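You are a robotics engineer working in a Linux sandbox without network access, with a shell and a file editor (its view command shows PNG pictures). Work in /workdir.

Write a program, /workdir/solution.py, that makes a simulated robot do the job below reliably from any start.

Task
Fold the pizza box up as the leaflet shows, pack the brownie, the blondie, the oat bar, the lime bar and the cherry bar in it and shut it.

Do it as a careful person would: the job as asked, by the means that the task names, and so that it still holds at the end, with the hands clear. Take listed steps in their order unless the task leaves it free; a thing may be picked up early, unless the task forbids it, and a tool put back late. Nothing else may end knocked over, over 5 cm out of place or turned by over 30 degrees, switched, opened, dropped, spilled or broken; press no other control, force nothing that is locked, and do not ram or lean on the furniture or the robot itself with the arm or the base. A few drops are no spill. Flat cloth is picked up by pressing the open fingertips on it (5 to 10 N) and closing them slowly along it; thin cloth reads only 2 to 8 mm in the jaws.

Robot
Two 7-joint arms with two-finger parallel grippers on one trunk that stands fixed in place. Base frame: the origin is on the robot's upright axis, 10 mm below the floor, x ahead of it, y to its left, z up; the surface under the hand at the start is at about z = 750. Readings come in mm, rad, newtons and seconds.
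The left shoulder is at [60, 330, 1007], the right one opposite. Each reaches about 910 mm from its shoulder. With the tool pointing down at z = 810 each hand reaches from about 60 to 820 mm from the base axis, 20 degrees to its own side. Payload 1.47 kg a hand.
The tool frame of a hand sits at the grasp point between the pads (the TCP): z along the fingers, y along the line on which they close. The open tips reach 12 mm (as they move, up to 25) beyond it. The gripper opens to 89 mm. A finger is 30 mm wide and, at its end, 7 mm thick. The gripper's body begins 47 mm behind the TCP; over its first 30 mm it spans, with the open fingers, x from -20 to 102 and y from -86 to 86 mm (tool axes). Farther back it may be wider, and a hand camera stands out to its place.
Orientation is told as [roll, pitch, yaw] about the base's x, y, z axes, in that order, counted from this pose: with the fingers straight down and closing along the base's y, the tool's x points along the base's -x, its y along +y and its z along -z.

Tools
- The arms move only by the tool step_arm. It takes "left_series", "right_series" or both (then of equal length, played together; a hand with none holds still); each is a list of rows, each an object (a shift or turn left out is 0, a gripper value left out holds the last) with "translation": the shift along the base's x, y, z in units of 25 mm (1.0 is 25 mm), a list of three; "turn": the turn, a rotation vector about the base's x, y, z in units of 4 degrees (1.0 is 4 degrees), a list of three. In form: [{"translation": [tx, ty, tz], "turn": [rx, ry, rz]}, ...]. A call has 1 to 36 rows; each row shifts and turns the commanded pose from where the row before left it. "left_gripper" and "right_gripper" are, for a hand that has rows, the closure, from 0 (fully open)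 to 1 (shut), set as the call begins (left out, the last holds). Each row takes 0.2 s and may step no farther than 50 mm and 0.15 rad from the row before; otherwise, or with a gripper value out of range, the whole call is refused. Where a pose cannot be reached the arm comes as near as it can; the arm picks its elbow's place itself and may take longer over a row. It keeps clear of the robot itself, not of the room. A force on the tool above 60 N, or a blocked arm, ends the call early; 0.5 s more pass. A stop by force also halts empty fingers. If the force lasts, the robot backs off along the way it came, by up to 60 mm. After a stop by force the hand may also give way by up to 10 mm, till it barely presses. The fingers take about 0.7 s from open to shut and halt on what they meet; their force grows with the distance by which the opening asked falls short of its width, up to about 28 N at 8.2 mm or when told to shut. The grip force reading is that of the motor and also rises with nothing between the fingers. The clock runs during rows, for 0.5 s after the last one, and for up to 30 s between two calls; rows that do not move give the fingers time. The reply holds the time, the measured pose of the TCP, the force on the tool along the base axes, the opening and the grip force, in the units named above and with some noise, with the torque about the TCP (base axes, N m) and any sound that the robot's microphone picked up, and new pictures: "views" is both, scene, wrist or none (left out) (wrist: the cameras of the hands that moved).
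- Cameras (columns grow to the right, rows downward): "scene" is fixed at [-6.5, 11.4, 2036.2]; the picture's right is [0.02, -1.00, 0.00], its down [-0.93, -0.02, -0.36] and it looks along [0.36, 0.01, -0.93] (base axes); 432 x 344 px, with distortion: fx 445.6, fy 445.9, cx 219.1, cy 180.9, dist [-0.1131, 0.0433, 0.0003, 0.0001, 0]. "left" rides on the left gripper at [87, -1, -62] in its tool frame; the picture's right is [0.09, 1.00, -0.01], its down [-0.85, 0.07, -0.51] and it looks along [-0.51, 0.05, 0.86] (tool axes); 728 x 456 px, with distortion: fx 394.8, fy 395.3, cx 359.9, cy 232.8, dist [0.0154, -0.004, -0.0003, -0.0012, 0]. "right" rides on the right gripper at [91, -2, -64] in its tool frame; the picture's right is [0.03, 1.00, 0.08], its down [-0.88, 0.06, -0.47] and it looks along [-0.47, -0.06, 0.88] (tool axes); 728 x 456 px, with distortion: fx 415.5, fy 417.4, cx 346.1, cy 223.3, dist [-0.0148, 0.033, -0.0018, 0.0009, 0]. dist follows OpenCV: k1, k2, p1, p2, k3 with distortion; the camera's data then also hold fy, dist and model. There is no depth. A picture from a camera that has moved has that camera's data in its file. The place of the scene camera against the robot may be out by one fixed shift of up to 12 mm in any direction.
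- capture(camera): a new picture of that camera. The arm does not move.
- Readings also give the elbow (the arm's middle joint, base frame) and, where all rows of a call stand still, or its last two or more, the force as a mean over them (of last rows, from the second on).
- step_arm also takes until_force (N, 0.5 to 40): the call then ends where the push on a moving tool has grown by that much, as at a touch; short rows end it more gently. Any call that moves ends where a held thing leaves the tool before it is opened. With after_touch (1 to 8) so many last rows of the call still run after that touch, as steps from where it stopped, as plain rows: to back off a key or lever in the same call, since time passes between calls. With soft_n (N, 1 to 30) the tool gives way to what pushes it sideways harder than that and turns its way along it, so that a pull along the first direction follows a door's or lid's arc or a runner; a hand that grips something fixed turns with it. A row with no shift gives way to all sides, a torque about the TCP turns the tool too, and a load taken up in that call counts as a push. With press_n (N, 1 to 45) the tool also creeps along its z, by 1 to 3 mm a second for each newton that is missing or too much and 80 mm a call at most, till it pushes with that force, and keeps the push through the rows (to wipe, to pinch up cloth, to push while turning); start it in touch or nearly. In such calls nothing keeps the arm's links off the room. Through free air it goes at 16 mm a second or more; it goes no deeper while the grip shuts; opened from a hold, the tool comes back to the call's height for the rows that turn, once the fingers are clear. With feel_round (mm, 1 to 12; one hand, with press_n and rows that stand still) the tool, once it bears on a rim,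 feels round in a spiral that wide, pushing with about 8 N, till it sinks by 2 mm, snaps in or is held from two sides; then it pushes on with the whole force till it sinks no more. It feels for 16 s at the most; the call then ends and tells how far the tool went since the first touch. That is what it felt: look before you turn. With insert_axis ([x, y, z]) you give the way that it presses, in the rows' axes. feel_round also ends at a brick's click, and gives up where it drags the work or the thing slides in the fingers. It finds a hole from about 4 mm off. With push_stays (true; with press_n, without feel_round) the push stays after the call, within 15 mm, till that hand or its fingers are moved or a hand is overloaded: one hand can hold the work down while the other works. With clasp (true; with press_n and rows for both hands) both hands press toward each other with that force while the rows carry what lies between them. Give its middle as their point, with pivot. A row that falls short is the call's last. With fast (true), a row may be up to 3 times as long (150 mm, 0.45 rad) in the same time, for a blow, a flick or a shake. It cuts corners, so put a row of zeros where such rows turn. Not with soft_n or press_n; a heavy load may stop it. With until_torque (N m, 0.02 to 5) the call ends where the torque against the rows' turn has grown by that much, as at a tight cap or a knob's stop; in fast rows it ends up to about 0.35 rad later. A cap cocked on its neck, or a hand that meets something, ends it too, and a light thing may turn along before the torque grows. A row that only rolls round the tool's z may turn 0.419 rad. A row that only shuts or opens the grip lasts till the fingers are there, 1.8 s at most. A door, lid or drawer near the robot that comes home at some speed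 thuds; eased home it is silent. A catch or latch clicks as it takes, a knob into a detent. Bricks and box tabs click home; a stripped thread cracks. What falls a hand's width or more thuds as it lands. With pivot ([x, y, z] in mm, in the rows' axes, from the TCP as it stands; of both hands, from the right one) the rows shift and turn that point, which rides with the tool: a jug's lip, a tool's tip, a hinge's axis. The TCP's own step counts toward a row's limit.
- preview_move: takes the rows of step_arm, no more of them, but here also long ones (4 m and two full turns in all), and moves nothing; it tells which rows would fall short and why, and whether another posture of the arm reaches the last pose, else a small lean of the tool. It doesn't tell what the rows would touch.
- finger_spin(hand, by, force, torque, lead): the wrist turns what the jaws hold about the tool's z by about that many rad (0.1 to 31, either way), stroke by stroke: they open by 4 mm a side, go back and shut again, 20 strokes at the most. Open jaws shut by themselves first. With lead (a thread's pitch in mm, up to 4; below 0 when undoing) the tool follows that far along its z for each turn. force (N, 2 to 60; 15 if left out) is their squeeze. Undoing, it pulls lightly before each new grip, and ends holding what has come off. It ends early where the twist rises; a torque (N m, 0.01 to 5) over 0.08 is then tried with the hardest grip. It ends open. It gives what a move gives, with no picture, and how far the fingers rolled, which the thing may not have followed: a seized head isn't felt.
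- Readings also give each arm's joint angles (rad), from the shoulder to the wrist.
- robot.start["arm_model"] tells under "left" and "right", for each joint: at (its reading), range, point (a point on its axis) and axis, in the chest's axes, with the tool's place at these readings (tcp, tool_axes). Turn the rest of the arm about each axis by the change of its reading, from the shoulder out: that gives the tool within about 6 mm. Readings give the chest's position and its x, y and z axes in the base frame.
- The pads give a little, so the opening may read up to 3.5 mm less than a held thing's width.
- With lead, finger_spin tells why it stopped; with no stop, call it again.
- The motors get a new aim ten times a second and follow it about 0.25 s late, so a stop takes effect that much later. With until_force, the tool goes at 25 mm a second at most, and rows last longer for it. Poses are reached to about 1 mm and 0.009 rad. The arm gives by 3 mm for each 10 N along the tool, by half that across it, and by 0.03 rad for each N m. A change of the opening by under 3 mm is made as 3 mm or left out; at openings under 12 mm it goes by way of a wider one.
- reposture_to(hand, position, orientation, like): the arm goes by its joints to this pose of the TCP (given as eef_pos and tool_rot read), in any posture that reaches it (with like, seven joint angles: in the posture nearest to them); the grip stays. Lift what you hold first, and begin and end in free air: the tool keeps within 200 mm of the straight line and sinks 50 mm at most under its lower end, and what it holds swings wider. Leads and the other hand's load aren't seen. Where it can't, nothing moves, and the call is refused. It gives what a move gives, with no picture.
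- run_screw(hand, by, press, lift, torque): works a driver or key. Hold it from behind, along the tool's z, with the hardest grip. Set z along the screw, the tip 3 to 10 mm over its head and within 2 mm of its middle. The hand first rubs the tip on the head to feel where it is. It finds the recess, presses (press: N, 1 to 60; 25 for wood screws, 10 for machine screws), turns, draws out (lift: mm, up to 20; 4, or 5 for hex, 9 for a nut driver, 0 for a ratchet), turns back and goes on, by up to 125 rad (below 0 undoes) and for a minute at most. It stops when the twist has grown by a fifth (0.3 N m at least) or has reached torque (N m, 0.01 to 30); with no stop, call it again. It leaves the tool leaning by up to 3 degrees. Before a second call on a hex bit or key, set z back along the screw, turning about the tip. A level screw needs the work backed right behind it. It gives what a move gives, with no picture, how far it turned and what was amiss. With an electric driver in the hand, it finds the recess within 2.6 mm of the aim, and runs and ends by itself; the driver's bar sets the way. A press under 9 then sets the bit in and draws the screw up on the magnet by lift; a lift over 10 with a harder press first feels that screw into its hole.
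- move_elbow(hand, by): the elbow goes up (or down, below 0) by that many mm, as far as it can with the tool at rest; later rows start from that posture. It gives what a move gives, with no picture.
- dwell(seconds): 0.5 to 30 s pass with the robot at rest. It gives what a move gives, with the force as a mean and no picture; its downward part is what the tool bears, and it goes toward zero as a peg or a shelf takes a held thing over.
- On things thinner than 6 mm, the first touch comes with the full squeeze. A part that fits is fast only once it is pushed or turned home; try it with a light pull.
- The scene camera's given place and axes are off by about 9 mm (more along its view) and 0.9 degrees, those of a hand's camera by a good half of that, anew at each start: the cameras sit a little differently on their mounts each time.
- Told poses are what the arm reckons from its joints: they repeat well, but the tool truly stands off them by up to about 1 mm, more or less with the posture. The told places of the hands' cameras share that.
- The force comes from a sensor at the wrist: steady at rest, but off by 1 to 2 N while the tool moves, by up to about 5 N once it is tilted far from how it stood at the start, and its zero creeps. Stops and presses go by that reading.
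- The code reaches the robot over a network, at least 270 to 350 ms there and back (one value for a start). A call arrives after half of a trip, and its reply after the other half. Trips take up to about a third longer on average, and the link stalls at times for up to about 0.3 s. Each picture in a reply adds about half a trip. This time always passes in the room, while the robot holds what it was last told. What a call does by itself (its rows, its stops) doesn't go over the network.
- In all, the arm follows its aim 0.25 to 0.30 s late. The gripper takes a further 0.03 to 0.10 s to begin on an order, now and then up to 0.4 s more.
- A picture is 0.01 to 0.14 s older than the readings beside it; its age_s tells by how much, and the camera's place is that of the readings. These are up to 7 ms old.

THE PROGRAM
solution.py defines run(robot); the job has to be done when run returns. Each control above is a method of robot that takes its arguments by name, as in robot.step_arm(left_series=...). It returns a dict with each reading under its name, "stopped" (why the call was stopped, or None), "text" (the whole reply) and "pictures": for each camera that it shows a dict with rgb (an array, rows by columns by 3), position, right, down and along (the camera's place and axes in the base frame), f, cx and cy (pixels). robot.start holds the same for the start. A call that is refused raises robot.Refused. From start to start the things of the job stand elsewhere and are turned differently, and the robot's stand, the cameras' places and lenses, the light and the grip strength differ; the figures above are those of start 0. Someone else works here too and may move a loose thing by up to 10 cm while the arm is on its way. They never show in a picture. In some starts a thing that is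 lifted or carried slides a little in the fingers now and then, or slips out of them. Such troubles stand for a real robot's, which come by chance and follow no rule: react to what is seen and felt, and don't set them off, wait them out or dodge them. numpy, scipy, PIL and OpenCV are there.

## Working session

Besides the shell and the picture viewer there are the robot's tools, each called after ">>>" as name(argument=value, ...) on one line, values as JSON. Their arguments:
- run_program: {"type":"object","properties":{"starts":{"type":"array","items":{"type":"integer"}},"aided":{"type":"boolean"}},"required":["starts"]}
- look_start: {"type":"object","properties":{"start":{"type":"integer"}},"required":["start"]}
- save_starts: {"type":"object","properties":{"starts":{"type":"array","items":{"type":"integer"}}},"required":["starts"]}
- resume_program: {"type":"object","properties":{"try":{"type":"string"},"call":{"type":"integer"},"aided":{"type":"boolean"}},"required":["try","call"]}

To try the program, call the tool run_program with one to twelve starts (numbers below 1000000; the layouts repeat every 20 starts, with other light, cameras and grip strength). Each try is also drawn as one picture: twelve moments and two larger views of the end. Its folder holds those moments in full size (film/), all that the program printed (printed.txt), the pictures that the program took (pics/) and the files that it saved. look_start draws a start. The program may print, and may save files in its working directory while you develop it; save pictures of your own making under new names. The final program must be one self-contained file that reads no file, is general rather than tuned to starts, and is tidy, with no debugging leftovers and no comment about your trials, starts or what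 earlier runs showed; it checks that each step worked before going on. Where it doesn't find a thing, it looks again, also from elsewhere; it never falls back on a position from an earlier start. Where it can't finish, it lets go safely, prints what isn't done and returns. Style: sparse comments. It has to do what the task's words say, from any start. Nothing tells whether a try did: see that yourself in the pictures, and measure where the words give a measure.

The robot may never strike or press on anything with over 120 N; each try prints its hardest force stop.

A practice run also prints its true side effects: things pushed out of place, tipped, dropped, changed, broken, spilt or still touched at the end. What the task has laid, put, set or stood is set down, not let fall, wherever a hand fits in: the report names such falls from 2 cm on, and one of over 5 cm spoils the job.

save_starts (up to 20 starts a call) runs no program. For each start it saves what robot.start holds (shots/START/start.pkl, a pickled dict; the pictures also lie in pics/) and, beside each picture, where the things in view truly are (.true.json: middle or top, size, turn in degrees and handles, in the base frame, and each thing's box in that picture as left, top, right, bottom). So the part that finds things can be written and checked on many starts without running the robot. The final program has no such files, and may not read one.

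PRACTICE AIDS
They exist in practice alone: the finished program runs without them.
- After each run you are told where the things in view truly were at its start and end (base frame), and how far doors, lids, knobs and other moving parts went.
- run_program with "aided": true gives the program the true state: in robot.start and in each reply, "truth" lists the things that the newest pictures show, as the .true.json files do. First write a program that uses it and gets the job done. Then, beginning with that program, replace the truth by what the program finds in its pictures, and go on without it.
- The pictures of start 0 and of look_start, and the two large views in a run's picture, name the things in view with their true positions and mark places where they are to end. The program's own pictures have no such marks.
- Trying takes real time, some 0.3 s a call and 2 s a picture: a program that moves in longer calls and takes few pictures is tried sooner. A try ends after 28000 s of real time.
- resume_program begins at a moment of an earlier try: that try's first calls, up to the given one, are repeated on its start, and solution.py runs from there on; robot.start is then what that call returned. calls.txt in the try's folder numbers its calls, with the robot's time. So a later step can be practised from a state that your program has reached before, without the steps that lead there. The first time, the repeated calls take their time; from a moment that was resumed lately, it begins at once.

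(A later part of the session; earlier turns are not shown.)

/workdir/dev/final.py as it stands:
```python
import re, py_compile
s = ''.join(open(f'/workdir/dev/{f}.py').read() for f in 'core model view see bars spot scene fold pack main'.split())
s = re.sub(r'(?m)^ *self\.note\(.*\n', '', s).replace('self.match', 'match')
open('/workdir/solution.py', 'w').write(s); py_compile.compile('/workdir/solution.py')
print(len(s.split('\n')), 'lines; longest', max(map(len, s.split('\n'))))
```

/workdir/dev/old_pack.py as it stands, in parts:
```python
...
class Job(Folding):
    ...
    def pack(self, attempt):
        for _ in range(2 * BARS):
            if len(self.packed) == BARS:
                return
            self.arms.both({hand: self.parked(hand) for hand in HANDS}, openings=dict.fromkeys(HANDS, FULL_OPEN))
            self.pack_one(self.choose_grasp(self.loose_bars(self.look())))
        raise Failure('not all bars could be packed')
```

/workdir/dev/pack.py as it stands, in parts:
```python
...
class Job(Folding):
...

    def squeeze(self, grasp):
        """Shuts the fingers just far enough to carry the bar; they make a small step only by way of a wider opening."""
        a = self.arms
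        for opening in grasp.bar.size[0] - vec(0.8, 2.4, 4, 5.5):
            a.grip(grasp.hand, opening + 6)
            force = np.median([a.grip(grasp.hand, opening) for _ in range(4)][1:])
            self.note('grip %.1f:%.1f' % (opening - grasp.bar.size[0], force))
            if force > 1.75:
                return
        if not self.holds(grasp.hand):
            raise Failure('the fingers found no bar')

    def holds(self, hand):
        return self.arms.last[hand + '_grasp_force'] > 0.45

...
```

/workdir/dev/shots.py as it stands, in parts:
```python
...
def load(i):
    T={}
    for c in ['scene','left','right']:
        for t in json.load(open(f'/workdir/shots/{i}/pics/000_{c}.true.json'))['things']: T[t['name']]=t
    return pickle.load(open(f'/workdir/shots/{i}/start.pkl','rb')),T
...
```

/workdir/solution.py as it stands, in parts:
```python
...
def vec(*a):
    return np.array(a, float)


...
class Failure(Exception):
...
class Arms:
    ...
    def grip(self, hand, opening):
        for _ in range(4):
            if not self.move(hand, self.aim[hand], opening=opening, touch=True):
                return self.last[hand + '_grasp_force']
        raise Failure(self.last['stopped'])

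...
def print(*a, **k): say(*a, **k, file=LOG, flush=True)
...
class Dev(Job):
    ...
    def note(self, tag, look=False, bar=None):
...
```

>>> run_program(starts=[153,5,1000,1001,1002,1003,1004,1006,1007,1011], aided=true)

```text
start 153: the program ran to its end; ended at 598 s after 323 calls; force stops 0; side effects: blondie broken; picture: runs/160_start153/film.png
truly, at the start (base frame, mm): pizza box middle [380.0, -63.0, 732.0], turned -5.0 degrees; brownie middle [650.0, 147.0, 754.0], turned -28.0 degrees; pizza box inside top [380.0, -61.0, 733.0], turned -5.0 degrees; blondie middle [621.0, -104.0, 753.0], turned -115.0 degrees; oat bar middle [628.0, -31.0, 754.0], turned -113.0 degrees; lime bar middle [638.0, 56.0, 753.0], turned -81.0 degrees; cherry bar middle [610.0, -183.0, 753.0], turned -163.0 degrees; pizza box back wall middle [390.0, 52.0, 732.0], turned to -0.0 degrees (shut 90.0, open 0.0); pizza box lid middle [400.0, 162.0, 732.0], turned to 0.0 degrees (shut 90.0, open 0.0); pizza box front wall middle [370.0, -179.0, 732.0], turned to -0.0 degrees (shut 90.0, open 0.0); pizza box right front ear middle [480.0, -190.0, 732.0], turned to -0.0 degrees (shut 90.0, open 0.0); pizza box wall top middle [368.0, -206.0, 732.0], turned to -0.0 degrees (shut 90.0, open 0.0); pizza box inner wall middle [365.0, -233.0, 732.0], turned to 0.0 degrees (shut 90.0, open 0.0); pizza box left back ear middle [280.0, 61.0, 732.0], turned to 0.0 degrees (shut 90.0, open 0.0); pizza box left lid wing middle [300.0, 174.0, 732.0], turned to 0.0 degrees (shut 90.0, open 0.0); pizza box right lid wing middle [500.0, 157.0, 732.0], turned to 0.0 degrees (shut 90.0, open 0.0)
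truly, at the end (base frame, mm): pizza box middle [380.0, -63.0, 732.0], turned -5.0 degrees; brownie middle [649.0, 146.0, 754.0], turned -27.0 degrees; pizza box inside top [380.0, -61.0, 734.0], turned -5.0 degrees; blondie middle [620.0, -103.0, 753.0], turned -116.0 degrees; oat bar middle [628.0, -31.0, 754.0], turned -113.0 degrees; lime bar middle [639.0, 54.0, 753.0], turned -80.0 degrees; cherry bar middle [610.0, -182.0, 753.0], turned -163.0 degrees; pizza box right front ear middle [480.0, -190.0, 732.0], turned to 0.0 degrees (shut 90.0, open 0.0); pizza box lid middle [400.0, 162.0, 732.0], turned to 0.0 degrees (shut 90.0, open 0.0); pizza box wall top middle [368.0, -206.0, 732.0], turned to 0.0 degrees (shut 90.0, open 0.0); pizza box lid flap middle [409.0, 268.0, 732.0], turned to 0.0 degrees (shut 90.0, open 0.0); pizza box front wall middle [370.0, -179.0, 732.0], turned to 0.0 degrees (shut 90.0, open 0.0); pizza box inner wall middle [365.0, -233.0, 732.0], turned to 0.0 degrees (shut 90.0, open 0.0); pizza box right lid wing middle [500.0, 157.0, 732.0], turned to 0.0 degrees (shut 90.0, open 0.0); pizza box left lid wing middle [300.0, 174.0, 732.0], turned to 0.0 degrees (shut 90.0, open 0.0); pizza box right side middle [490.0, -73.0, 732.0], turned to 0.0 degrees (shut 90.0, open 0.0)
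truly, parts that move: pizza box back wall turns from 90 (shut) to 0 (open) degrees: -0 at the start, -0 to -0 on the way, -0 at the end; pizza box lid turns from 90 (shut) to 0 (open) degrees: 0 at the start, 0 to 0 on the way, 0 at the end; pizza box front wall turns from 90 (shut) to 0 (open) degrees: -0 at the start, -0 to -0 on the way, 0 at the end; pizza box right front ear turns from 90 (shut) to 0 (open) degrees: -0 at the start, -0 to -0 on the way, 0 at the end; pizza box wall top turns from 90 (shut) to 0 (open) degrees: -0 at the start, -0 to -0 on the way, 0 at the end; pizza box inner wall turns from 90 (shut) to 0 (open) degrees: 0 at the start, 0 to 0 on the way, 0 at the end; pizza box left back ear turns from 90 (shut) to 0 (open) degrees: 0 at the start, 0 to 0 on the way, 0 at the end; pizza box left lid wing turns from 90 (shut) to 0 (open) degrees: 0 at the start, 0 to 0 on the way, 0 at the end

start 5: the program ran to its end; ended at 617 s after 323 calls; force stops 0; side effects: none; picture: runs/160_start5/film.png
truly, at the start (base frame, mm): pizza box middle [408.0, -58.0, 739.0], turned 2.0 degrees; brownie middle [610.0, 66.0, 762.0], turned 61.0 degrees; pizza box inside top [408.0, -56.0, 741.0], turned 2.0 degrees; blondie middle [625.0, 136.0, 761.0], turned -109.0 degrees; oat bar middle [617.0, -12.0, 762.0], turned 44.0 degrees; lime bar middle [610.0, -92.0, 761.0], turned -44.0 degrees; cherry bar middle [609.0, -167.0, 761.0], turned 113.0 degrees; pizza box right front ear middle [522.0, -172.0, 739.0], turned to -0.0 degrees (shut 90.0, open 0.0); pizza box inner wall middle [413.0, -228.0, 739.0], turned to 0.0 degrees (shut 90.0, open 0.0); pizza box lid middle [402.0, 169.0, 739.0], turned to 0.0 degrees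 (shut 90.0, open 0.0); pizza box wall top middle [412.0, -201.0, 739.0], turned to -0.0 degrees (shut 90.0, open 0.0); pizza box right lid wing middle [503.0, 174.0, 739.0], turned to 0.0 degrees (shut 90.0, open 0.0); pizza box front wall middle [411.0, -173.0, 739.0], turned to -0.0 degrees (shut 90.0, open 0.0); pizza box back wall middle [405.0, 58.0, 739.0], turned to -0.0 degrees (shut 90.0, open 0.0); pizza box lid flap middle [399.0, 274.0, 739.0], turned to 0.0 degrees (shut 90.0, open 0.0); pizza box right back ear middle [515.0, 61.0, 739.0], turned to 0.0 degrees (shut 90.0, open 0.0)
truly, at the end (base frame, mm): pizza box middle [409.0, -58.0, 739.0], turned 2.0 degrees; brownie middle [610.0, 66.0, 762.0], turned 61.0 degrees; pizza box inside top [409.0, -56.0, 741.0], turned 2.0 degrees; blondie middle [625.0, 136.0, 761.0], turned -108.0 degrees; oat bar middle [618.0, -11.0, 762.0], turned 43.0 degrees; lime bar middle [611.0, -92.0, 761.0], turned -44.0 degrees; cherry bar middle [609.0, -167.0, 761.0], turned 113.0 degrees; pizza box wall top middle [413.0, -201.0, 739.0], turned to -0.0 degrees (shut 90.0, open 0.0); pizza box inner wall middle [414.0, -228.0, 739.0], turned to -0.0 degrees (shut 90.0, open 0.0); pizza box front wall middle [412.0, -173.0, 739.0], turned to 0.0 degrees (shut 90.0, open 0.0); pizza box lid middle [403.0, 169.0, 739.0], turned to 0.0 degrees (shut 90.0, open 0.0); pizza box lid flap middle [400.0, 275.0, 739.0], turned to 0.0 degrees (shut 90.0, open 0.0); pizza box right lid wing middle [504.0, 175.0, 739.0], turned to 0.0 degrees (shut 90.0, open 0.0); pizza box right front ear middle [523.0, -172.0, 739.0], turned to 0.0 degrees (shut 90.0, open 0.0); pizza box left front ear middle [302.0, -178.0, 739.0], turned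 to 0.0 degrees (shut 90.0, open 0.0); pizza box left lid wing middle [302.0, 169.0, 739.0], turned to 0.0 degrees (shut 90.0, open 0.0)
truly, parts that move: pizza box right front ear turns from 90 (shut) to 0 (open) degrees: -0 at the start, -0 to -0 on the way, 0 at the end; pizza box inner wall turns from 90 (shut) to 0 (open) degrees: 0 at the start, 0 to 0 on the way, -0 at the end; pizza box lid turns from 90 (shut) to 0 (open) degrees: 0 at the start, 0 to 0 on the way, 0 at the end; pizza box wall top turns from 90 (shut) to 0 (open) degrees: -0 at the start, -0 to -0 on the way, -0 at the end; pizza box right lid wing turns from 90 (shut) to 0 (open) degrees: 0 at the start, 0 to 0 on the way, 0 at the end; pizza box front wall turns from 90 (shut) to 0 (open) degrees: -0 at the start, -0 to -0 on the way, 0 at the end; pizza box back wall turns from 90 (shut) to 0 (open) degrees: -0 at the start, -0 to -0 on the way, -0 at the end; pizza box lid flap turns from 90 (shut) to 0 (open) degrees: 0 at the start, 0 to 0 on the way, 0 at the end

start 1000: the program ran to its end; ended at 600 s after 323 calls; force stops 0; side effects: cherry bar broken; picture: runs/160_start1000/film.png
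truly, at the start (base frame, mm): pizza box middle [399.0, 26.0, 751.0], turned 6.0 degrees; brownie middle [606.0, -131.0, 773.0], turned 163.0 degrees; pizza box inside top [399.0, 28.0, 753.0], turned 6.0 degrees; blondie middle [589.0, -47.0, 774.0], turned 0.0 degrees; oat bar middle [603.0, 47.0, 773.0], turned 12.0 degrees; lime bar middle [606.0, -191.0, 773.0], turned 77.0 degrees; cherry bar middle [594.0, -268.0, 773.0], turned -38.0 degrees; pizza box back wall middle [387.0, 141.0, 751.0], turned to -0.0 degrees (shut 90.0, open 0.0); pizza box right back ear middle [497.0, 153.0, 751.0], turned to 0.0 degrees (shut 90.0, open 0.0); pizza box lid middle [375.0, 251.0, 751.0], turned to 0.0 degrees (shut 90.0, open 0.0); pizza box right lid wing middle [475.0, 265.0, 751.0], turned to 0.0 degrees (shut 90.0, open 0.0); pizza box right side middle [509.0, 38.0, 751.0], turned to 0.0 degrees (shut 90.0, open 0.0); pizza box left back ear middle [277.0, 129.0, 751.0], turned to 0.0 degrees (shut 90.0, open 0.0); pizza box inner wall middle [417.0, -143.0, 751.0], turned to 0.0 degrees (shut 90.0, open 0.0); pizza box left lid wing middle [274.0, 244.0, 751.0], turned to 0.0 degrees (shut 90.0, open 0.0); pizza box left side middle [289.0, 14.0, 751.0], turned to 0.0 degrees (shut 90.0, open 0.0)
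truly, at the end (base frame, mm): pizza box middle [399.0, 26.0, 751.0], turned 6.0 degrees; brownie middle [605.0, -130.0, 773.0], turned 163.0 degrees; pizza box inside top [399.0, 28.0, 753.0], turned 6.0 degrees; blondie middle [589.0, -47.0, 774.0], turned 0.0 degrees; oat bar middle [604.0, 47.0, 773.0], turned 13.0 degrees; lime bar middle [606.0, -191.0, 773.0], turned 76.0 degrees; cherry bar middle [594.0, -268.0, 773.0], turned -38.0 degrees; pizza box lid middle [375.0, 251.0, 751.0], turned to 0.0 degrees (shut 90.0, open 0.0); pizza box right lid wing middle [475.0, 265.0, 751.0], turned to 0.0 degrees (shut 90.0, open 0.0); pizza box inner wall middle [417.0, -143.0, 751.0], turned to -0.0 degrees (shut 90.0, open 0.0); pizza box back wall middle [387.0, 141.0, 751.0], turned to -0.0 degrees (shut 90.0, open 0.0); pizza box right back ear middle [497.0, 153.0, 751.0], turned to 0.0 degrees (shut 90.0, open 0.0); pizza box wall top middle [415.0, -116.0, 751.0], turned to -0.0 degrees (shut 90.0, open 0.0); pizza box front wall middle [412.0, -89.0, 751.0], turned to 0.0 degrees (shut 90.0, open 0.0); pizza box left lid wing middle [274.0, 244.0, 751.0], turned to 0.0 degrees (shut 90.0, open 0.0); pizza box lid flap middle [363.0, 357.0, 751.0], turned to 0.0 degrees (shut 90.0, open 0.0)
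truly, parts that move: pizza box back wall turns from 90 (shut) to 0 (open) degrees: -0 at the start, -0 to -0 on the way, -0 at the end; pizza box right back ear turns from 90 (shut) to 0 (open) degrees: 0 at the start, 0 to 0 on the way, 0 at the end; pizza box lid turns from 90 (shut) to 0 (open) degrees: 0 at the start, 0 to 0 on the way, 0 at the end; pizza box right lid wing turns from 90 (shut) to 0 (open) degrees: 0 at the start, 0 to 0 on the way, 0 at the end; pizza box right side turns from 90 (shut) to 0 (open) degrees: 0 at the start, 0 to 0 on the way, 0 at the end; pizza box left back ear turns from 90 (shut) to 0 (open) degrees: 0 at the start, 0 to 0 on the way, 0 at the end; pizza box inner wall turns from 90 (shut) to 0 (open) degrees: 0 at the start, 0 to 0 on the way, -0 at the end; pizza box left lid wing turns from 90 (shut) to 0 (open) degrees: 0 at the start, 0 to 0 on the way, 0 at the end

start 1001: the program ran to its end; ended at 626 s after 323 calls; force stops 0; side effects: none; picture: runs/160_start1001/film.png
truly, at the start (base frame, mm): pizza box middle [460.0, -171.0, 744.0], turned 29.0 degrees; brownie middle [628.0, -67.0, 766.0], turned 58.0 degrees; pizza box inside top [459.0, -169.0, 745.0], turned 29.0 degrees; blondie middle [602.0, 72.0, 765.0], turned 26.0 degrees; oat bar middle [655.0, -141.0, 765.0], turned 152.0 degrees; lime bar middle [612.0, 2.0, 766.0], turned 169.0 degrees; cherry bar middle [575.0, 146.0, 766.0], turned 109.0 degrees; pizza box front wall middle [515.0, -272.0, 744.0], turned to -0.0 degrees (shut 90.0, open 0.0); pizza box left front ear middle [419.0, -327.0, 744.0], turned to -0.0 degrees (shut 90.0, open 0.0); pizza box wall top middle [528.0, -296.0, 744.0], turned to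 -0.0 degrees (shut 90.0, open 0.0); pizza box inner wall middle [541.0, -320.0, 744.0], turned to 0.0 degrees (shut 90.0, open 0.0); pizza box left side middle [362.0, -224.0, 744.0], turned to 0.0 degrees (shut 90.0, open 0.0); pizza box right lid wing middle [438.0, 79.0, 744.0], turned to 0.0 degrees (shut 90.0, open 0.0); pizza box right front ear middle [613.0, -221.0, 744.0], turned to -0.0 degrees (shut 90.0, open 0.0); pizza box lid flap middle [300.0, 121.0, 744.0], turned to 0.0 degrees (shut 90.0, open 0.0); pizza box lid middle [351.0, 28.0, 744.0], turned to 0.0 degrees (shut 90.0, open 0.0)
truly, at the end (base frame, mm): pizza box middle [460.0, -171.0, 744.0], turned 29.0 degrees; brownie middle [627.0, -67.0, 766.0], turned 58.0 degrees; pizza box inside top [459.0, -169.0, 746.0], turned 29.0 degrees; blondie middle [603.0, 72.0, 765.0], turned 27.0 degrees; oat bar middle [655.0, -140.0, 765.0], turned 151.0 degrees; lime bar middle [611.0, 2.0, 766.0], turned 168.0 degrees; cherry bar middle [575.0, 146.0, 766.0], turned 110.0 degrees; pizza box left side middle [363.0, -224.0, 744.0], turned to 0.0 degrees (shut 90.0, open 0.0); pizza box front wall middle [515.0, -272.0, 744.0], turned to 0.0 degrees (shut 90.0, open 0.0); pizza box left front ear middle [419.0, -327.0, 744.0], turned to 0.0 degrees (shut 90.0, open 0.0); pizza box wall top middle [528.0, -296.0, 744.0], turned to -0.0 degrees (shut 90.0, open 0.0); pizza box right lid wing middle [438.0, 79.0, 744.0], turned to 0.0 degrees (shut 90.0, open 0.0); pizza box back wall middle [404.0, -69.0, 744.0], turned to -0.0 degrees (shut 90.0, open 0.0); pizza box left back ear middle [307.0, -123.0, 744.0], turned to 0.0 degrees (shut 90.0, open 0.0); pizza box inner wall middle [541.0, -320.0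, 744.0], turned to -0.0 degrees (shut 90.0, open 0.0); pizza box right side middle [557.0, -118.0, 744.0], turned to 0.0 degrees (shut 90.0, open 0.0)
truly, parts that move: pizza box front wall turns from 90 (shut) to 0 (open) degrees: -0 at the start, -0 to -0 on the way, 0 at the end; pizza box left front ear turns from 90 (shut) to 0 (open) degrees: -0 at the start, -0 to -0 on the way, 0 at the end; pizza box wall top turns from 90 (shut) to 0 (open) degrees: -0 at the start, -0 to -0 on the way, -0 at the end; pizza box inner wall turns from 90 (shut) to 0 (open) degrees: 0 at the start, 0 to 0 on the way, -0 at the end; pizza box left side turns from 90 (shut) to 0 (open) degrees: 0 at the start, 0 to 0 on the way, 0 at the end; pizza box right lid wing turns from 90 (shut) to 0 (open) degrees: 0 at the start, 0 to 0 on the way, 0 at the end; pizza box right front ear turns from 90 (shut) to 0 (open) degrees: -0 at the start, -0 to -0 on the way, 0 at the end; pizza box lid flap turns from 90 (shut) to 0 (open) degrees: 0 at the start, 0 to 0 on the way, 0 at the end

start 1002: the program ran to its end; ended at 584 s after 322 calls; force stops 0; side effects: none; picture: runs/160_start1002/film.png
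truly, at the start (base frame, mm): pizza box middle [469.0, -78.0, 736.0], turned 33.0 degrees; brownie middle [740.0, -176.0, 758.0], turned -33.0 degrees; pizza box inside top [468.0, -76.0, 738.0], turned 33.0 degrees; blondie middle [679.0, 179.0, 758.0], turned 122.0 degrees; oat bar middle [708.0, 3.0, 758.0], turned 78.0 degrees; lime bar middle [697.0, 80.0, 757.0], turned -48.0 degrees; cherry bar middle [718.0, -89.0, 757.0], turned 27.0 degrees; pizza box right lid wing middle [426.0, 169.0, 736.0], turned to 0.0 degrees (shut 90.0, open 0.0); pizza box right back ear middle [497.0, 79.0, 736.0], turned to 0.0 degrees (shut 90.0, open 0.0); pizza box lid middle [344.0, 111.0, 736.0], turned to 0.0 degrees (shut 90.0, open 0.0); pizza box left front ear middle [441.0, -237.0, 736.0], turned to -0.0 degrees (shut 90.0, open 0.0); pizza box left side middle [376.0, -139.0, 736.0], turned to 0.0 degrees (shut 90.0, open 0.0); pizza box back wall middle [405.0, 19.0, 736.0], turned to -0.0 degrees (shut 90.0, open 0.0); pizza box front wall middle [532.0, -174.0, 736.0], turned to -0.0 degrees (shut 90.0, open 0.0); pizza box lid flap middle [285.0, 199.0, 736.0], turned to 0.0 degrees (shut 90.0, open 0.0); pizza box wall top middle [548.0, -197.0, 736.0], turned to -0.0 degrees (shut 90.0, open 0.0)
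truly, at the end (base frame, mm): pizza box middle [469.0, -78.0, 737.0], turned 33.0 degrees; brownie middle [742.0, -174.0, 758.0], turned -33.0 degrees; pizza box inside top [468.0, -76.0, 738.0], turned 33.0 degrees; blondie middle [679.0, 179.0, 758.0], turned 122.0 degrees; oat bar middle [707.0, 4.0, 758.0], turned 77.0 degrees; lime bar middle [696.0, 80.0, 757.0], turned -48.0 degrees; cherry bar middle [718.0, -89.0, 757.0], turned 27.0 degrees; pizza box left front ear middle [441.0, -237.0, 737.0], turned to 0.0 degrees (shut 90.0, open 0.0); pizza box right lid wing middle [426.0, 169.0, 737.0], turned to 0.0 degrees (shut 90.0, open 0.0); pizza box left side middle [376.0, -139.0, 737.0], turned to -0.0 degrees (shut 90.0, open 0.0); pizza box front wall middle [532.0, -174.0, 737.0], turned to 0.0 degrees (shut 90.0, open 0.0); pizza box wall top middle [548.0, -197.0, 737.0], turned to 0.0 degrees (shut 90.0, open 0.0); pizza box lid middle [344.0, 111.0, 736.0], turned to 0.0 degrees (shut 90.0, open 0.0); pizza box inner wall middle [562.0, -220.0, 736.0], turned to 0.0 degrees (shut 90.0, open 0.0); pizza box lid flap middle [285.0, 199.0, 737.0], turned to 0.0 degrees (shut 90.0, open 0.0); pizza box right back ear middle [497.0, 79.0, 737.0], turned to 0.0 degrees (shut 90.0, open 0.0)
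truly, parts that move: pizza box right lid wing turns from 90 (shut) to 0 (open) degrees: 0 at the start, 0 to 0 on the way, 0 at the end; pizza box right back ear turns from 90 (shut) to 0 (open) degrees: 0 at the start, 0 to 0 on the way, 0 at the end; pizza box lid turns from 90 (shut) to 0 (open) degrees: 0 at the start, 0 to 0 on the way, 0 at the end; pizza box left front ear turns from 90 (shut) to 0 (open) degrees: -0 at the start, -0 to -0 on the way, 0 at the end; pizza box left side turns from 90 (shut) to 0 (open) degrees: 0 at the start, 0 to 0 on the way, -0 at the end; pizza box back wall turns from 90 (shut) to 0 (open) degrees: -0 at the start, -0 to -0 on the way, -0 at the end; pizza box front wall turns from 90 (shut) to 0 (open) degrees: -0 at the start, -0 to -0 on the way, 0 at the end; pizza box lid flap turns from 90 (shut) to 0 (open) degrees: 0 at the start, 0 to 0 on the way, 0 at the end

start 1003: the program ran to its end; ended at 614 s after 322 calls; force stops 0; side effects: oat bar broken; picture: runs/160_start1003/film.png
truly, at the start (base frame, mm): pizza box middle [453.0, 86.0, 738.0], turned -15.0 degrees; brownie middle [616.0, -50.0, 759.0], turned -84.0 degrees; pizza box inside top [454.0, 88.0, 740.0], turned -15.0 degrees; blondie middle [644.0, 83.0, 760.0], turned -101.0 degrees; oat bar middle [624.0, 21.0, 761.0], turned -117.0 degrees; lime bar middle [598.0, -127.0, 760.0], turned 127.0 degrees; cherry bar middle [664.0, 147.0, 760.0], turned 91.0 degrees; pizza box back wall middle [483.0, 198.0, 738.0], turned to -0.0 degrees (shut 90.0, open 0.0); pizza box left back ear middle [376.0, 226.0, 738.0], turned to 0.0 degrees (shut 90.0, open 0.0); pizza box lid middle [511.0, 305.0, 738.0], turned to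 0.0 degrees (shut 90.0, open 0.0); pizza box right back ear middle [590.0, 169.0, 738.0], turned to 0.0 degrees (shut 90.0, open 0.0); pizza box left lid wing middle [415.0, 334.0, 738.0], turned to 0.0 degrees (shut 90.0, open 0.0); pizza box left side middle [346.0, 115.0, 738.0], turned to 0.0 degrees (shut 90.0, open 0.0); pizza box right lid wing middle [609.0, 282.0, 738.0], turned to 0.0 degrees (shut 90.0, open 0.0); pizza box right side middle [560.0, 58.0, 738.0], turned to 0.0 degrees (shut 90.0, open 0.0); pizza box lid flap middle [539.0, 407.0, 738.0], turned to 0.0 degrees (shut 90.0, open 0.0)
truly, at the end (base frame, mm): pizza box middle [453.0, 86.0, 738.0], turned -15.0 degrees; brownie middle [614.0, -49.0, 759.0], turned -84.0 degrees; pizza box inside top [454.0, 88.0, 740.0], turned -15.0 degrees; blondie middle [645.0, 82.0, 760.0], turned -101.0 degrees; oat bar middle [624.0, 21.0, 761.0], turned -117.0 degrees; lime bar middle [598.0, -127.0, 760.0], turned 126.0 degrees; cherry bar middle [665.0, 147.0, 760.0], turned 91.0 degrees; pizza box back wall middle [483.0, 198.0, 738.0], turned to -0.0 degrees (shut 90.0, open 0.0); pizza box left back ear middle [376.0, 226.0, 738.0], turned to 0.0 degrees (shut 90.0, open 0.0); pizza box lid middle [511.0, 305.0, 738.0], turned to 0.0 degrees (shut 90.0, open 0.0); pizza box left lid wing middle [415.0, 334.0, 738.0], turned to 0.0 degrees (shut 90.0, open 0.0); pizza box left side middle [346.0, 115.0, 738.0], turned to -0.0 degrees (shut 90.0, open 0.0); pizza box inner wall middle [409.0, -78.0, 738.0], turned to 0.0 degrees (shut 90.0, open 0.0); pizza box wall top middle [416.0, -52.0, 738.0], turned to 0.0 degrees (shut 90.0, open 0.0); pizza box right back ear middle [590.0, 169.0, 738.0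], turned to 0.0 degrees (shut 90.0, open 0.0); pizza box right front ear middle [530.0, -56.0, 738.0], turned to 0.0 degrees (shut 90.0, open 0.0)
truly, parts that move: pizza box back wall turns from 90 (shut) to 0 (open) degrees: -0 at the start, -0 to -0 on the way, -0 at the end; pizza box left back ear turns from 90 (shut) to 0 (open) degrees: 0 at the start, 0 to 0 on the way, 0 at the end; pizza box lid turns from 90 (shut) to 0 (open) degrees: 0 at the start, 0 to 0 on the way, 0 at the end; pizza box right back ear turns from 90 (shut) to 0 (open) degrees: 0 at the start, 0 to 0 on the way, 0 at the end; pizza box left lid wing turns from 90 (shut) to 0 (open) degrees: 0 at the start, 0 to 0 on the way, 0 at the end; pizza box left side turns from 90 (shut) to 0 (open) degrees: 0 at the start, 0 to 0 on the way, -0 at the end; pizza box right lid wing turns from 90 (shut) to 0 (open) degrees: 0 at the start, 0 to 0 on the way, 0 at the end; pizza box right side turns from 90 (shut) to 0 (open) degrees: 0 at the start, 0 to 0 on the way, -0 at the end

start 1004: the program ran to its end; ended at 646 s after 321 calls; force stops 0; side effects: cherry bar broken; picture: runs/160_start1004/film.png
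truly, at the start (base frame, mm): pizza box middle [467.0, -139.0, 741.0], turned 6.0 degrees; brownie middle [702.0, 136.0, 762.0], turned -11.0 degrees; pizza box inside top [467.0, -137.0, 742.0], turned 6.0 degrees; blondie middle [706.0, -161.0, 762.0], turned -38.0 degrees; oat bar middle [693.0, -96.0, 762.0], turned 16.0 degrees; lime bar middle [695.0, -16.0, 762.0], turned 156.0 degrees; cherry bar middle [703.0, 58.0, 762.0], turned 120.0 degrees; pizza box front wall middle [480.0, -254.0, 741.0], turned to -0.0 degrees (shut 90.0, open 0.0); pizza box wall top middle [482.0, -281.0, 741.0], turned to -0.0 degrees (shut 90.0, open 0.0); pizza box inner wall middle [485.0, -308.0, 741.0], turned to 0.0 degrees (shut 90.0, open 0.0); pizza box left front ear middle [370.0, -267.0, 741.0], turned to -0.0 degrees (shut 90.0, open 0.0); pizza box right front ear middle [590.0, -244.0, 741.0], turned to -0.0 degrees (shut 90.0, open 0.0); pizza box left side middle [357.0, -150.0, 741.0], turned to 0.0 degrees (shut 90.0, open 0.0); pizza box right side middle [577.0, -127.0, 741.0], turned to 0.0 degrees (shut 90.0, open 0.0); pulp strainer middle [440.0, -488.0, 753.0], turned -63.0 degrees; pizza box back wall middle [455.0, -23.0, 741.0], turned to -0.0 degrees (shut 90.0, open 0.0)
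truly, at the end (base frame, mm): pizza box middle [467.0, -139.0, 741.0], turned 6.0 degrees; brownie middle [702.0, 135.0, 762.0], turned -10.0 degrees; pizza box inside top [467.0, -137.0, 742.0], turned 6.0 degrees; blondie middle [707.0, -160.0, 762.0], turned -38.0 degrees; oat bar middle [693.0, -96.0, 762.0], turned 16.0 degrees; lime bar middle [696.0, -15.0, 762.0], turned 156.0 degrees; cherry bar middle [704.0, 59.0, 762.0], turned 120.0 degrees; pizza box lid flap middle [432.0, 192.0, 741.0], turned to 0.0 degrees (shut 90.0, open 0.0); pizza box front wall middle [480.0, -254.0, 741.0], turned to 0.0 degrees (shut 90.0, open 0.0); pizza box left front ear middle [370.0, -267.0, 741.0], turned to 0.0 degrees (shut 90.0, open 0.0); pizza box wall top middle [482.0, -281.0, 741.0], turned to 0.0 degrees (shut 90.0, open 0.0); pizza box left side middle [357.0, -150.0, 741.0], turned to 0.0 degrees (shut 90.0, open 0.0); pizza box inner wall middle [485.0, -308.0, 741.0], turned to 0.0 degrees (shut 90.0, open 0.0); pizza box lid middle [443.0, 86.0, 741.0], turned to 0.0 degrees (shut 90.0, open 0.0); pizza box left lid wing middle [343.0, 79.0, 741.0], turned to 0.0 degrees (shut 90.0, open 0.0); pizza box right lid wing middle [543.0, 100.0, 741.0], turned to 0.0 degrees (shut 90.0, open 0.0)
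truly, parts that move: pizza box front wall turns from 90 (shut) to 0 (open) degrees: -0 at the start, -0 to -0 on the way, 0 at the end; pizza box wall top turns from 90 (shut) to 0 (open) degrees: -0 at the start, -0 to -0 on the way, 0 at the end; pizza box inner wall turns from 90 (shut) to 0 (open) degrees: 0 at the start, 0 to 0 on the way, 0 at the end; pizza box left front ear turns from 90 (shut) to 0 (open) degrees: -0 at the start, -0 to -0 on the way, 0 at the end; pizza box right front ear turns from 90 (shut) to 0 (open) degrees: -0 at the start, -0 to -0 on the way, 0 at the end; pizza box left side turns from 90 (shut) to 0 (open) degrees: 0 at the start, 0 to 0 on the way, 0 at the end; pizza box right side turns from 90 (shut) to 0 (open) degrees: 0 at the start, 0 to 0 on the way, 0 at the end; pizza box back wall turns from 90 (shut) to 0 (open) degrees: -0 at the start, -0 to -0 on the way, -0 at the end

start 1006: the program ran to its end; ended at 626 s after 322 calls; force stops 0; side effects: none; picture: runs/160_start1006/film.png
truly, at the start (base frame, mm): pizza box middle [460.0, -27.0, 734.0], turned 0.0 degrees; brownie middle [668.0, -16.0, 755.0], turned -3.0 degrees; pizza box inside top [460.0, -25.0, 736.0], turned 0.0 degrees; blondie middle [692.0, -168.0, 755.0], turned 16.0 degrees; oat bar middle [666.0, 146.0, 755.0], turned 142.0 degrees; lime bar middle [681.0, 62.0, 756.0], turned 172.0 degrees; cherry bar middle [694.0, -77.0, 756.0], turned 20.0 degrees; pizza box inner wall middle [459.0, -197.0, 734.0], turned to 0.0 degrees (shut 90.0, open 0.0); pizza box wall top middle [459.0, -170.0, 734.0], turned to -0.0 degrees (shut 90.0, open 0.0); pizza box right front ear middle [570.0, -145.0, 734.0], turned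 to -0.0 degrees (shut 90.0, open 0.0); pizza box front wall middle [459.0, -143.0, 734.0], turned to -0.0 degrees (shut 90.0, open 0.0); pulp strainer middle [410.0, -476.0, 745.0], turned -91.0 degrees; pizza box lid middle [462.0, 199.0, 734.0], turned to 0.0 degrees (shut 90.0, open 0.0); pizza box left lid wing middle [362.0, 203.0, 734.0], turned to 0.0 degrees (shut 90.0, open 0.0); pizza box lid flap middle [463.0, 305.0, 734.0], turned to 0.0 degrees (shut 90.0, open 0.0); pizza box left front ear middle [349.0, -144.0, 734.0], turned to -0.0 degrees (shut 90.0, open 0.0)
truly, at the end (base frame, mm): pizza box middle [460.0, -27.0, 734.0], turned 0.0 degrees; brownie middle [666.0, -15.0, 755.0], turned -4.0 degrees; pizza box inside top [460.0, -25.0, 736.0], turned 0.0 degrees; blondie middle [693.0, -168.0, 755.0], turned 16.0 degrees; oat bar middle [667.0, 146.0, 755.0], turned 142.0 degrees; lime bar middle [681.0, 62.0, 756.0], turned 171.0 degrees; cherry bar middle [692.0, -77.0, 756.0], turned 20.0 degrees; pizza box inner wall middle [459.0, -197.0, 734.0], turned to -0.0 degrees (shut 90.0, open 0.0); pizza box lid middle [462.0, 199.0, 734.0], turned to 0.0 degrees (shut 90.0, open 0.0); pizza box wall top middle [459.0, -170.0, 734.0], turned to -0.0 degrees (shut 90.0, open 0.0); pizza box left lid wing middle [362.0, 203.0, 734.0], turned to 0.0 degrees (shut 90.0, open 0.0); pizza box front wall middle [459.0, -143.0, 734.0], turned to 0.0 degrees (shut 90.0, open 0.0); pizza box lid flap middle [463.0, 305.0, 734.0], turned to 0.0 degrees (shut 90.0, open 0.0); pizza box left front ear middle [349.0, -143.0, 734.0], turned to 0.0 degrees (shut 90.0, open 0.0); pizza box back wall middle [461.0, 89.0, 734.0], turned to -0.0 degrees (shut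 90.0, open 0.0); pizza box right lid wing middle [563.0, 202.0, 734.0], turned to 0.0 degrees (shut 90.0, open 0.0)
truly, parts that move: pizza box inner wall turns from 90 (shut) to 0 (open) degrees: 0 at the start, 0 to 0 on the way, -0 at the end; pizza box wall top turns from 90 (shut) to 0 (open) degrees: -0 at the start, -0 to -0 on the way, -0 at the end; pizza box right front ear turns from 90 (shut) to 0 (open) degrees: -0 at the start, -0 to -0 on the way, 0 at the end; pizza box front wall turns from 90 (shut) to 0 (open) degrees: -0 at the start, -0 to -0 on the way, 0 at the end; pizza box lid turns from 90 (shut) to 0 (open) degrees: 0 at the start, 0 to 0 on the way, 0 at the end; pizza box left lid wing turns from 90 (shut) to 0 (open) degrees: 0 at the start, 0 to 0 on the way, 0 at the end; pizza box lid flap turns from 90 (shut) to 0 (open) degrees: 0 at the start, 0 to 0 on the way, 0 at the end; pizza box left front ear turns from 90 (shut) to 0 (open) degrees: -0 at the start, -0 to -0 on the way, 0 at the end

start 1007: the program ran to its end; ended at 604 s after 321 calls; force stops 0; side effects: none; picture: runs/160_start1007/film.png
truly, at the start (base frame, mm): pizza box middle [508.0, -131.0, 734.0], turned 8.0 degrees; brownie middle [712.0, -173.0, 757.0], turned -176.0 degrees; pizza box inside top [508.0, -130.0, 736.0], turned 8.0 degrees; blondie middle [716.0, -4.0, 756.0], turned -161.0 degrees; oat bar middle [740.0, 178.0, 757.0], turned -12.0 degrees; lime bar middle [731.0, 68.0, 757.0], turned -147.0 degrees; cherry bar middle [709.0, -84.0, 757.0], turned 53.0 degrees; pizza box left front ear middle [415.0, -263.0, 734.0], turned to -0.0 degrees (shut 90.0, open 0.0); pizza box lid flap middle [463.0,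 198.0, 734.0], turned to 0.0 degrees (shut 90.0, open 0.0); pizza box lid middle [477.0, 93.0, 734.0], turned to 0.0 degrees (shut 90.0, open 0.0); pizza box wall top middle [528.0, -273.0, 734.0], turned to -0.0 degrees (shut 90.0, open 0.0); pizza box front wall middle [524.0, -246.0, 734.0], turned to -0.0 degrees (shut 90.0, open 0.0); pizza box inner wall middle [531.0, -300.0, 734.0], turned to 0.0 degrees (shut 90.0, open 0.0); pizza box left lid wing middle [377.0, 82.0, 734.0], turned to 0.0 degrees (shut 90.0, open 0.0); pizza box left side middle [398.0, -147.0, 734.0], turned to 0.0 degrees (shut 90.0, open 0.0); pizza box right lid wing middle [576.0, 110.0, 734.0], turned to 0.0 degrees (shut 90.0, open 0.0)
truly, at the end (base frame, mm): pizza box middle [508.0, -131.0, 735.0], turned 8.0 degrees; brownie middle [712.0, -174.0, 757.0], turned -176.0 degrees; pizza box inside top [508.0, -130.0, 736.0], turned 8.0 degrees; blondie middle [715.0, -5.0, 756.0], turned -161.0 degrees; oat bar middle [741.0, 177.0, 757.0], turned -12.0 degrees; lime bar middle [731.0, 68.0, 757.0], turned -148.0 degrees; cherry bar middle [708.0, -84.0, 757.0], turned 53.0 degrees; pizza box lid flap middle [463.0, 198.0, 735.0], turned to 0.0 degrees (shut 90.0, open 0.0); pizza box left front ear middle [415.0, -263.0, 734.0], turned to 0.0 degrees (shut 90.0, open 0.0); pizza box left side middle [398.0, -147.0, 735.0], turned to -0.0 degrees (shut 90.0, open 0.0); pizza box front wall middle [524.0, -246.0, 734.0], turned to 0.0 degrees (shut 90.0, open 0.0); pizza box wall top middle [528.0, -273.0, 734.0], turned to 0.0 degrees (shut 90.0, open 0.0); pizza box lid middle [477.0, 93.0, 734.0], turned to 0.0 degrees (shut 90.0, open 0.0); pizza box inner wall middle [531.0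, -300.0, 734.0], turned to 0.0 degrees (shut 90.0, open 0.0); pizza box left lid wing middle [377.0, 82.0, 735.0], turned to 0.0 degrees (shut 90.0, open 0.0); pizza box right lid wing middle [576.0, 110.0, 735.0], turned to 0.0 degrees (shut 90.0, open 0.0)
truly, parts that move: pizza box left front ear turns from 90 (shut) to 0 (open) degrees: -0 at the start, -0 to -0 on the way, 0 at the end; pizza box lid flap turns from 90 (shut) to 0 (open) degrees: 0 at the start, 0 to 0 on the way, 0 at the end; pizza box lid turns from 90 (shut) to 0 (open) degrees: 0 at the start, 0 to 0 on the way, 0 at the end; pizza box wall top turns from 90 (shut) to 0 (open) degrees: -0 at the start, -0 to -0 on the way, 0 at the end; pizza box front wall turns from 90 (shut) to 0 (open) degrees: -0 at the start, -0 to -0 on the way, 0 at the end; pizza box inner wall turns from 90 (shut) to 0 (open) degrees: 0 at the start, 0 to 0 on the way, 0 at the end; pizza box left lid wing turns from 90 (shut) to 0 (open) degrees: 0 at the start, 0 to 0 on the way, 0 at the end; pizza box left side turns from 90 (shut) to 0 (open) degrees: 0 at the start, 0 to 0 on the way, -0 at the end

start 1011: the program ran to its end; ended at 613 s after 323 calls; force stops 0; side effects: none; picture: runs/160_start1011/film.png
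truly, at the start (base frame, mm): pizza box middle [351.0, -15.0, 740.0], turned -5.0 degrees; brownie middle [575.0, 11.0, 763.0], turned -156.0 degrees; pizza box inside top [351.0, -13.0, 742.0], turned -5.0 degrees; blondie middle [595.0, 83.0, 763.0], turned -14.0 degrees; oat bar middle [615.0, 151.0, 762.0], turned 73.0 degrees; lime bar middle [541.0, -174.0, 762.0], turned -5.0 degrees; cherry bar middle [573.0, -89.0, 762.0], turned -163.0 degrees; pizza box lid middle [370.0, 211.0, 740.0], turned to 0.0 degrees (shut 90.0, open 0.0); pizza box right lid wing middle [471.0, 206.0, 740.0], turned to 0.0 degrees (shut 90.0, open 0.0); pizza box right front ear middle [451.0, -141.0, 740.0], turned to -0.0 degrees (shut 90.0, open 0.0); pizza box wall top middle [339.0, -157.0, 740.0], turned to -0.0 degrees (shut 90.0, open 0.0); pizza box inner wall middle [337.0, -184.0, 740.0], turned to 0.0 degrees (shut 90.0, open 0.0); pizza box back wall middle [361.0, 101.0, 740.0], turned to -0.0 degrees (shut 90.0, open 0.0); pizza box front wall middle [341.0, -130.0, 740.0], turned to -0.0 degrees (shut 90.0, open 0.0); pizza box lid flap middle [379.0, 316.0, 740.0], turned to 0.0 degrees (shut 90.0, open 0.0); pizza box right back ear middle [471.0, 91.0, 740.0], turned to 0.0 degrees (shut 90.0, open 0.0)
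truly, at the end (base frame, mm): pizza box middle [351.0, -15.0, 740.0], turned -5.0 degrees; brownie middle [576.0, 9.0, 763.0], turned -156.0 degrees; pizza box inside top [351.0, -13.0, 742.0], turned -5.0 degrees; blondie middle [595.0, 84.0, 763.0], turned -14.0 degrees; oat bar middle [615.0, 151.0, 762.0], turned 74.0 degrees; lime bar middle [541.0, -174.0, 762.0], turned -4.0 degrees; cherry bar middle [573.0, -88.0, 762.0], turned -163.0 degrees; pizza box right lid wing middle [471.0, 206.0, 740.0], turned to 0.0 degrees (shut 90.0, open 0.0); pizza box lid middle [370.0, 211.0, 740.0], turned to 0.0 degrees (shut 90.0, open 0.0); pizza box right front ear middle [451.0, -141.0, 740.0], turned to 0.0 degrees (shut 90.0, open 0.0); pizza box inner wall middle [337.0, -184.0, 740.0], turned to 0.0 degrees (shut 90.0, open 0.0); pizza box wall top middle [339.0, -157.0, 740.0], turned to 0.0 degrees (shut 90.0, open 0.0); pizza box lid flap middle [379.0, 316.0, 740.0], turned to 0.0 degrees (shut 90.0, open 0.0); pizza box front wall middle [341.0, -130.0, 740.0], turned to 0.0 degrees (shut 90.0, open 0.0); pizza box right back ear middle [471.0, 91.0, 740.0], turned to 0.0 degrees (shut 90.0, open 0.0); pizza box back wall middle [361.0, 101.0, 740.0], turned to -0.0 degrees (shut 90.0, open 0.0)
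truly, parts that move: pizza box lid turns from 90 (shut) to 0 (open) degrees: 0 at the start, 0 to 0 on the way, 0 at the end; pizza box right lid wing turns from 90 (shut) to 0 (open) degrees: 0 at the start, 0 to 0 on the way, 0 at the end; pizza box right front ear turns from 90 (shut) to 0 (open) degrees: -0 at the start, -0 to -0 on the way, 0 at the end; pizza box wall top turns from 90 (shut) to 0 (open) degrees: -0 at the start, -0 to -0 on the way, 0 at the end; pizza box inner wall turns from 90 (shut) to 0 (open) degrees: 0 at the start, 0 to 0 on the way, 0 at the end; pizza box back wall turns from 90 (shut) to 0 (open) degrees: -0 at the start, -0 to -0 on the way, -0 at the end; pizza box front wall turns from 90 (shut) to 0 (open) degrees: -0 at the start, -0 to -0 on the way, 0 at the end; pizza box lid flap turns from 90 (shut) to 0 (open) degrees: 0 at the start, 0 to 0 on the way, 0 at the end
```

```bash
cd /workdir; python3 - <<'E'
import pickle,glob,numpy as np
for f in sorted(glob.glob('runs/160_*/band.pkl')):
    print(f.split('/')[1])
    for name,h,w,e,rows in sorted(pickle.load(open(f,'rb'))):
        F=[np.median([c[2] for c in r[1:]]) for _,d,r in rows]
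        S=['*'*any(c[3] or w-c[1]>d+.6 for c in r) for _,d,r in rows]
        print(' ',name[:4],'%.1f'%(w-e),' '.join('%.1f%s'%x for x in zip(F,S)))
E
```

```text
160_start1000
  blon 0.8 12.3 15.6 10.1 17.6 10.0 15.5 4.7
  brow 2.6 4.2 4.2 4.2 4.6 2.7* 2.8 3.1 3.0
  cher 0.9 6.7 10.0 8.2 11.3 4.2 12.7 1.0*
  lime 0.9 10.0 15.2 10.2 16.7 9.9 17.5 7.4
  oat  2.1 10.1 15.7 10.7 15.4 9.9 15.6 4.5
160_start1001
  blon 1.1 12.8 15.3 11.5 21.1 12.1 26.1 11.5
  brow 3.4 4.5 5.3 3.4* 2.6 2.5 2.7 2.7 2.2*
  cher 1.7 12.4 17.0 11.8 20.6 12.2 25.9 13.7
  lime 2.3 14.8 15.9 13.0 25.8 14.1 26.6 14.0
  oat  3.8 12.1 16.7 11.6 21.1 12.5 23.8 9.9
160_start1002
  blon 0.8 8.4 12.2 8.2 13.4 7.8 16.9 8.6
  brow 4.0 3.5 3.8 3.1 3.8 3.9 3.3 3.2 3.3
  cher 1.1 7.7 9.9 7.7 12.4 8.3 13.6 7.9
  lime 1.3 7.7 11.8 9.6 14.0 8.2 17.2 8.7
  oat  3.3 6.3 9.1 7.2 11.6 6.5 14.9 6.8
160_start1003
  blon 1.1 11.3 12.9 12.3 21.2 11.5 21.8 12.2
  brow 2.4 7.2 7.5 7.2 7.3 7.0 7.8 7.1 7.2
  cher 1.1 9.5 12.5 10.0 14.0 8.4 14.6 5.5
  lime 0.7 12.1 13.2 12.6 21.4 11.4 22.1 11.5
  oat  3.8 6.9 10.3 7.8 11.6 5.8 12.9 2.4
160_start1004
  blon 0.4 12.9 15.9 13.2 23.8 12.9 26.9 13.3
  brow 2.9 5.2 5.4 5.3 5.4 5.5 5.6 5.5 5.6
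  cher 1.2 7.0 9.8 7.0 10.8 4.4 12.0 3.1
  lime 1.1 10.3 13.6 10.6 16.5 9.9 23.9 10.6
  oat  3.1 12.5 15.8 10.6 17.2 11.1 26.8 12.6
160_start1006
  blon 1.4 7.8 9.8 7.6 12.0 7.6 15.7 7.4
  brow 3.1 3.3 2.5* 2.3 2.4 2.4 2.1* 2.7 2.2
  cher 1.3 9.2 11.6 9.2 12.7 9.7 19.7 9.5
  lime 1.3 9.8 12.0 9.8 16.0 9.6 20.3 9.9
  oat  2.8 7.2 9.8 7.4 12.3 7.3 16.1 7.6
160_start1007
  blon 1.3 9.9 13.0 10.2 15.5 8.1 15.5 6.2
  brow 2.2 6.3 6.0 5.5 5.5 5.5 5.4 5.2 5.8
  cher 1.6 7.5 10.5 7.0 13.3 7.2 15.9 6.8
  lime 1.6 10.1 13.0 10.2 16.4 10.3 21.1 8.9
  oat  3.2 7.3 9.8 7.1 11.5 5.8 12.5 3.1
160_start1011
  blon 0.5 12.4 14.8 10.1 15.9 6.4 14.8 4.2
  brow 3.7 4.9 3.6* 3.8 3.9* 3.8 3.4 4.0 3.8
  cher 0.8 14.8 16.7 14.7 26.1 15.2 26.7 15.2
  lime 0.5 15.4 20.7 16.1 26.2 15.6 26.7 15.3
  oat  3.7 12.0 15.6 12.2 17.3 12.1 26.2 12.6
160_start153
  blon 0.3 10.1 11.5 6.8 13.1 3.9 13.9 1.9*
  brow 2.3 3.1 2.7 2.9 2.9 2.9 2.8 3.0 2.5
  cher 1.5 12.1 15.1 10.1 16.4 10.5 23.9 10.7
  lime 1.9 12.4 15.6 12.8 21.4 12.9 26.7 12.6
  oat  3.1 10.0 13.7 10.0 16.3 9.9 23.9 10.3
160_start5
  blon 1.2 12.4 15.9 12.6 17.6 12.9 26.5 12.7
  brow 3.0 3.1 3.2 3.2 2.8 3.0 3.4 3.3 3.2
  cher 1.9 6.1 8.2 4.6 9.6 4.1 10.2 2.8
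  lime 1.8 9.3 12.9 7.5 15.3 9.1 17.2 7.3
  oat  2.2 12.7 15.9 12.7 21.0 13.3 26.9 12.1
```

```bash
cd /workdir && cp dev/pack.py dev/old_pack6.py && python3 - <<'E'
s=open('dev/pack.py').read()
a=s.index("    def squeeze"); b=s.index("    def holds")
s=s[:a]+'''    def squeeze(self, grasp):
        """Takes the bar in one closing, a little under its width; only one too soft to be carried so is taken anew."""
        a = self.arms
        for opening in grasp.bar.size[0] - vec(3.8, 5.3, 6.8):
            a.grip(grasp.hand, grasp.opening)
            force = np.median([a.grip(grasp.hand, opening) for _ in range(4)][1:])
            self.note('grip %.1f:%.1f' % (opening - grasp.bar.size[0], force))
            if force > 1.35:
                return
        if not self.holds(grasp.hand):
            raise Failure('the fingers found no bar')

'''+s[b:]
open('dev/pack.py','w').write(s)
E
python3 dev/final.py && cp solution.py dev/final_161.py && diff dev/final_156.py solution.py
```

```text
1659 lines; longest 137
1551c1551
<         """Shuts the fingers just far enough to carry the bar; they make a small step only by way of a wider opening."""
---
>         """Takes the bar in one closing, a little under its width; only one too soft to be carried so is taken anew."""
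1553,1554c1553,1554
<         for opening in grasp.bar.size[0] - vec(0.8, 2.4, 4, 5.5):
<             a.grip(grasp.hand, opening + 6)
---
>         for opening in grasp.bar.size[0] - vec(3.8, 5.3, 6.8):
>             a.grip(grasp.hand, grasp.opening)
1556c1556
<             if force > 1.75:
---
>             if force > 1.35:
```

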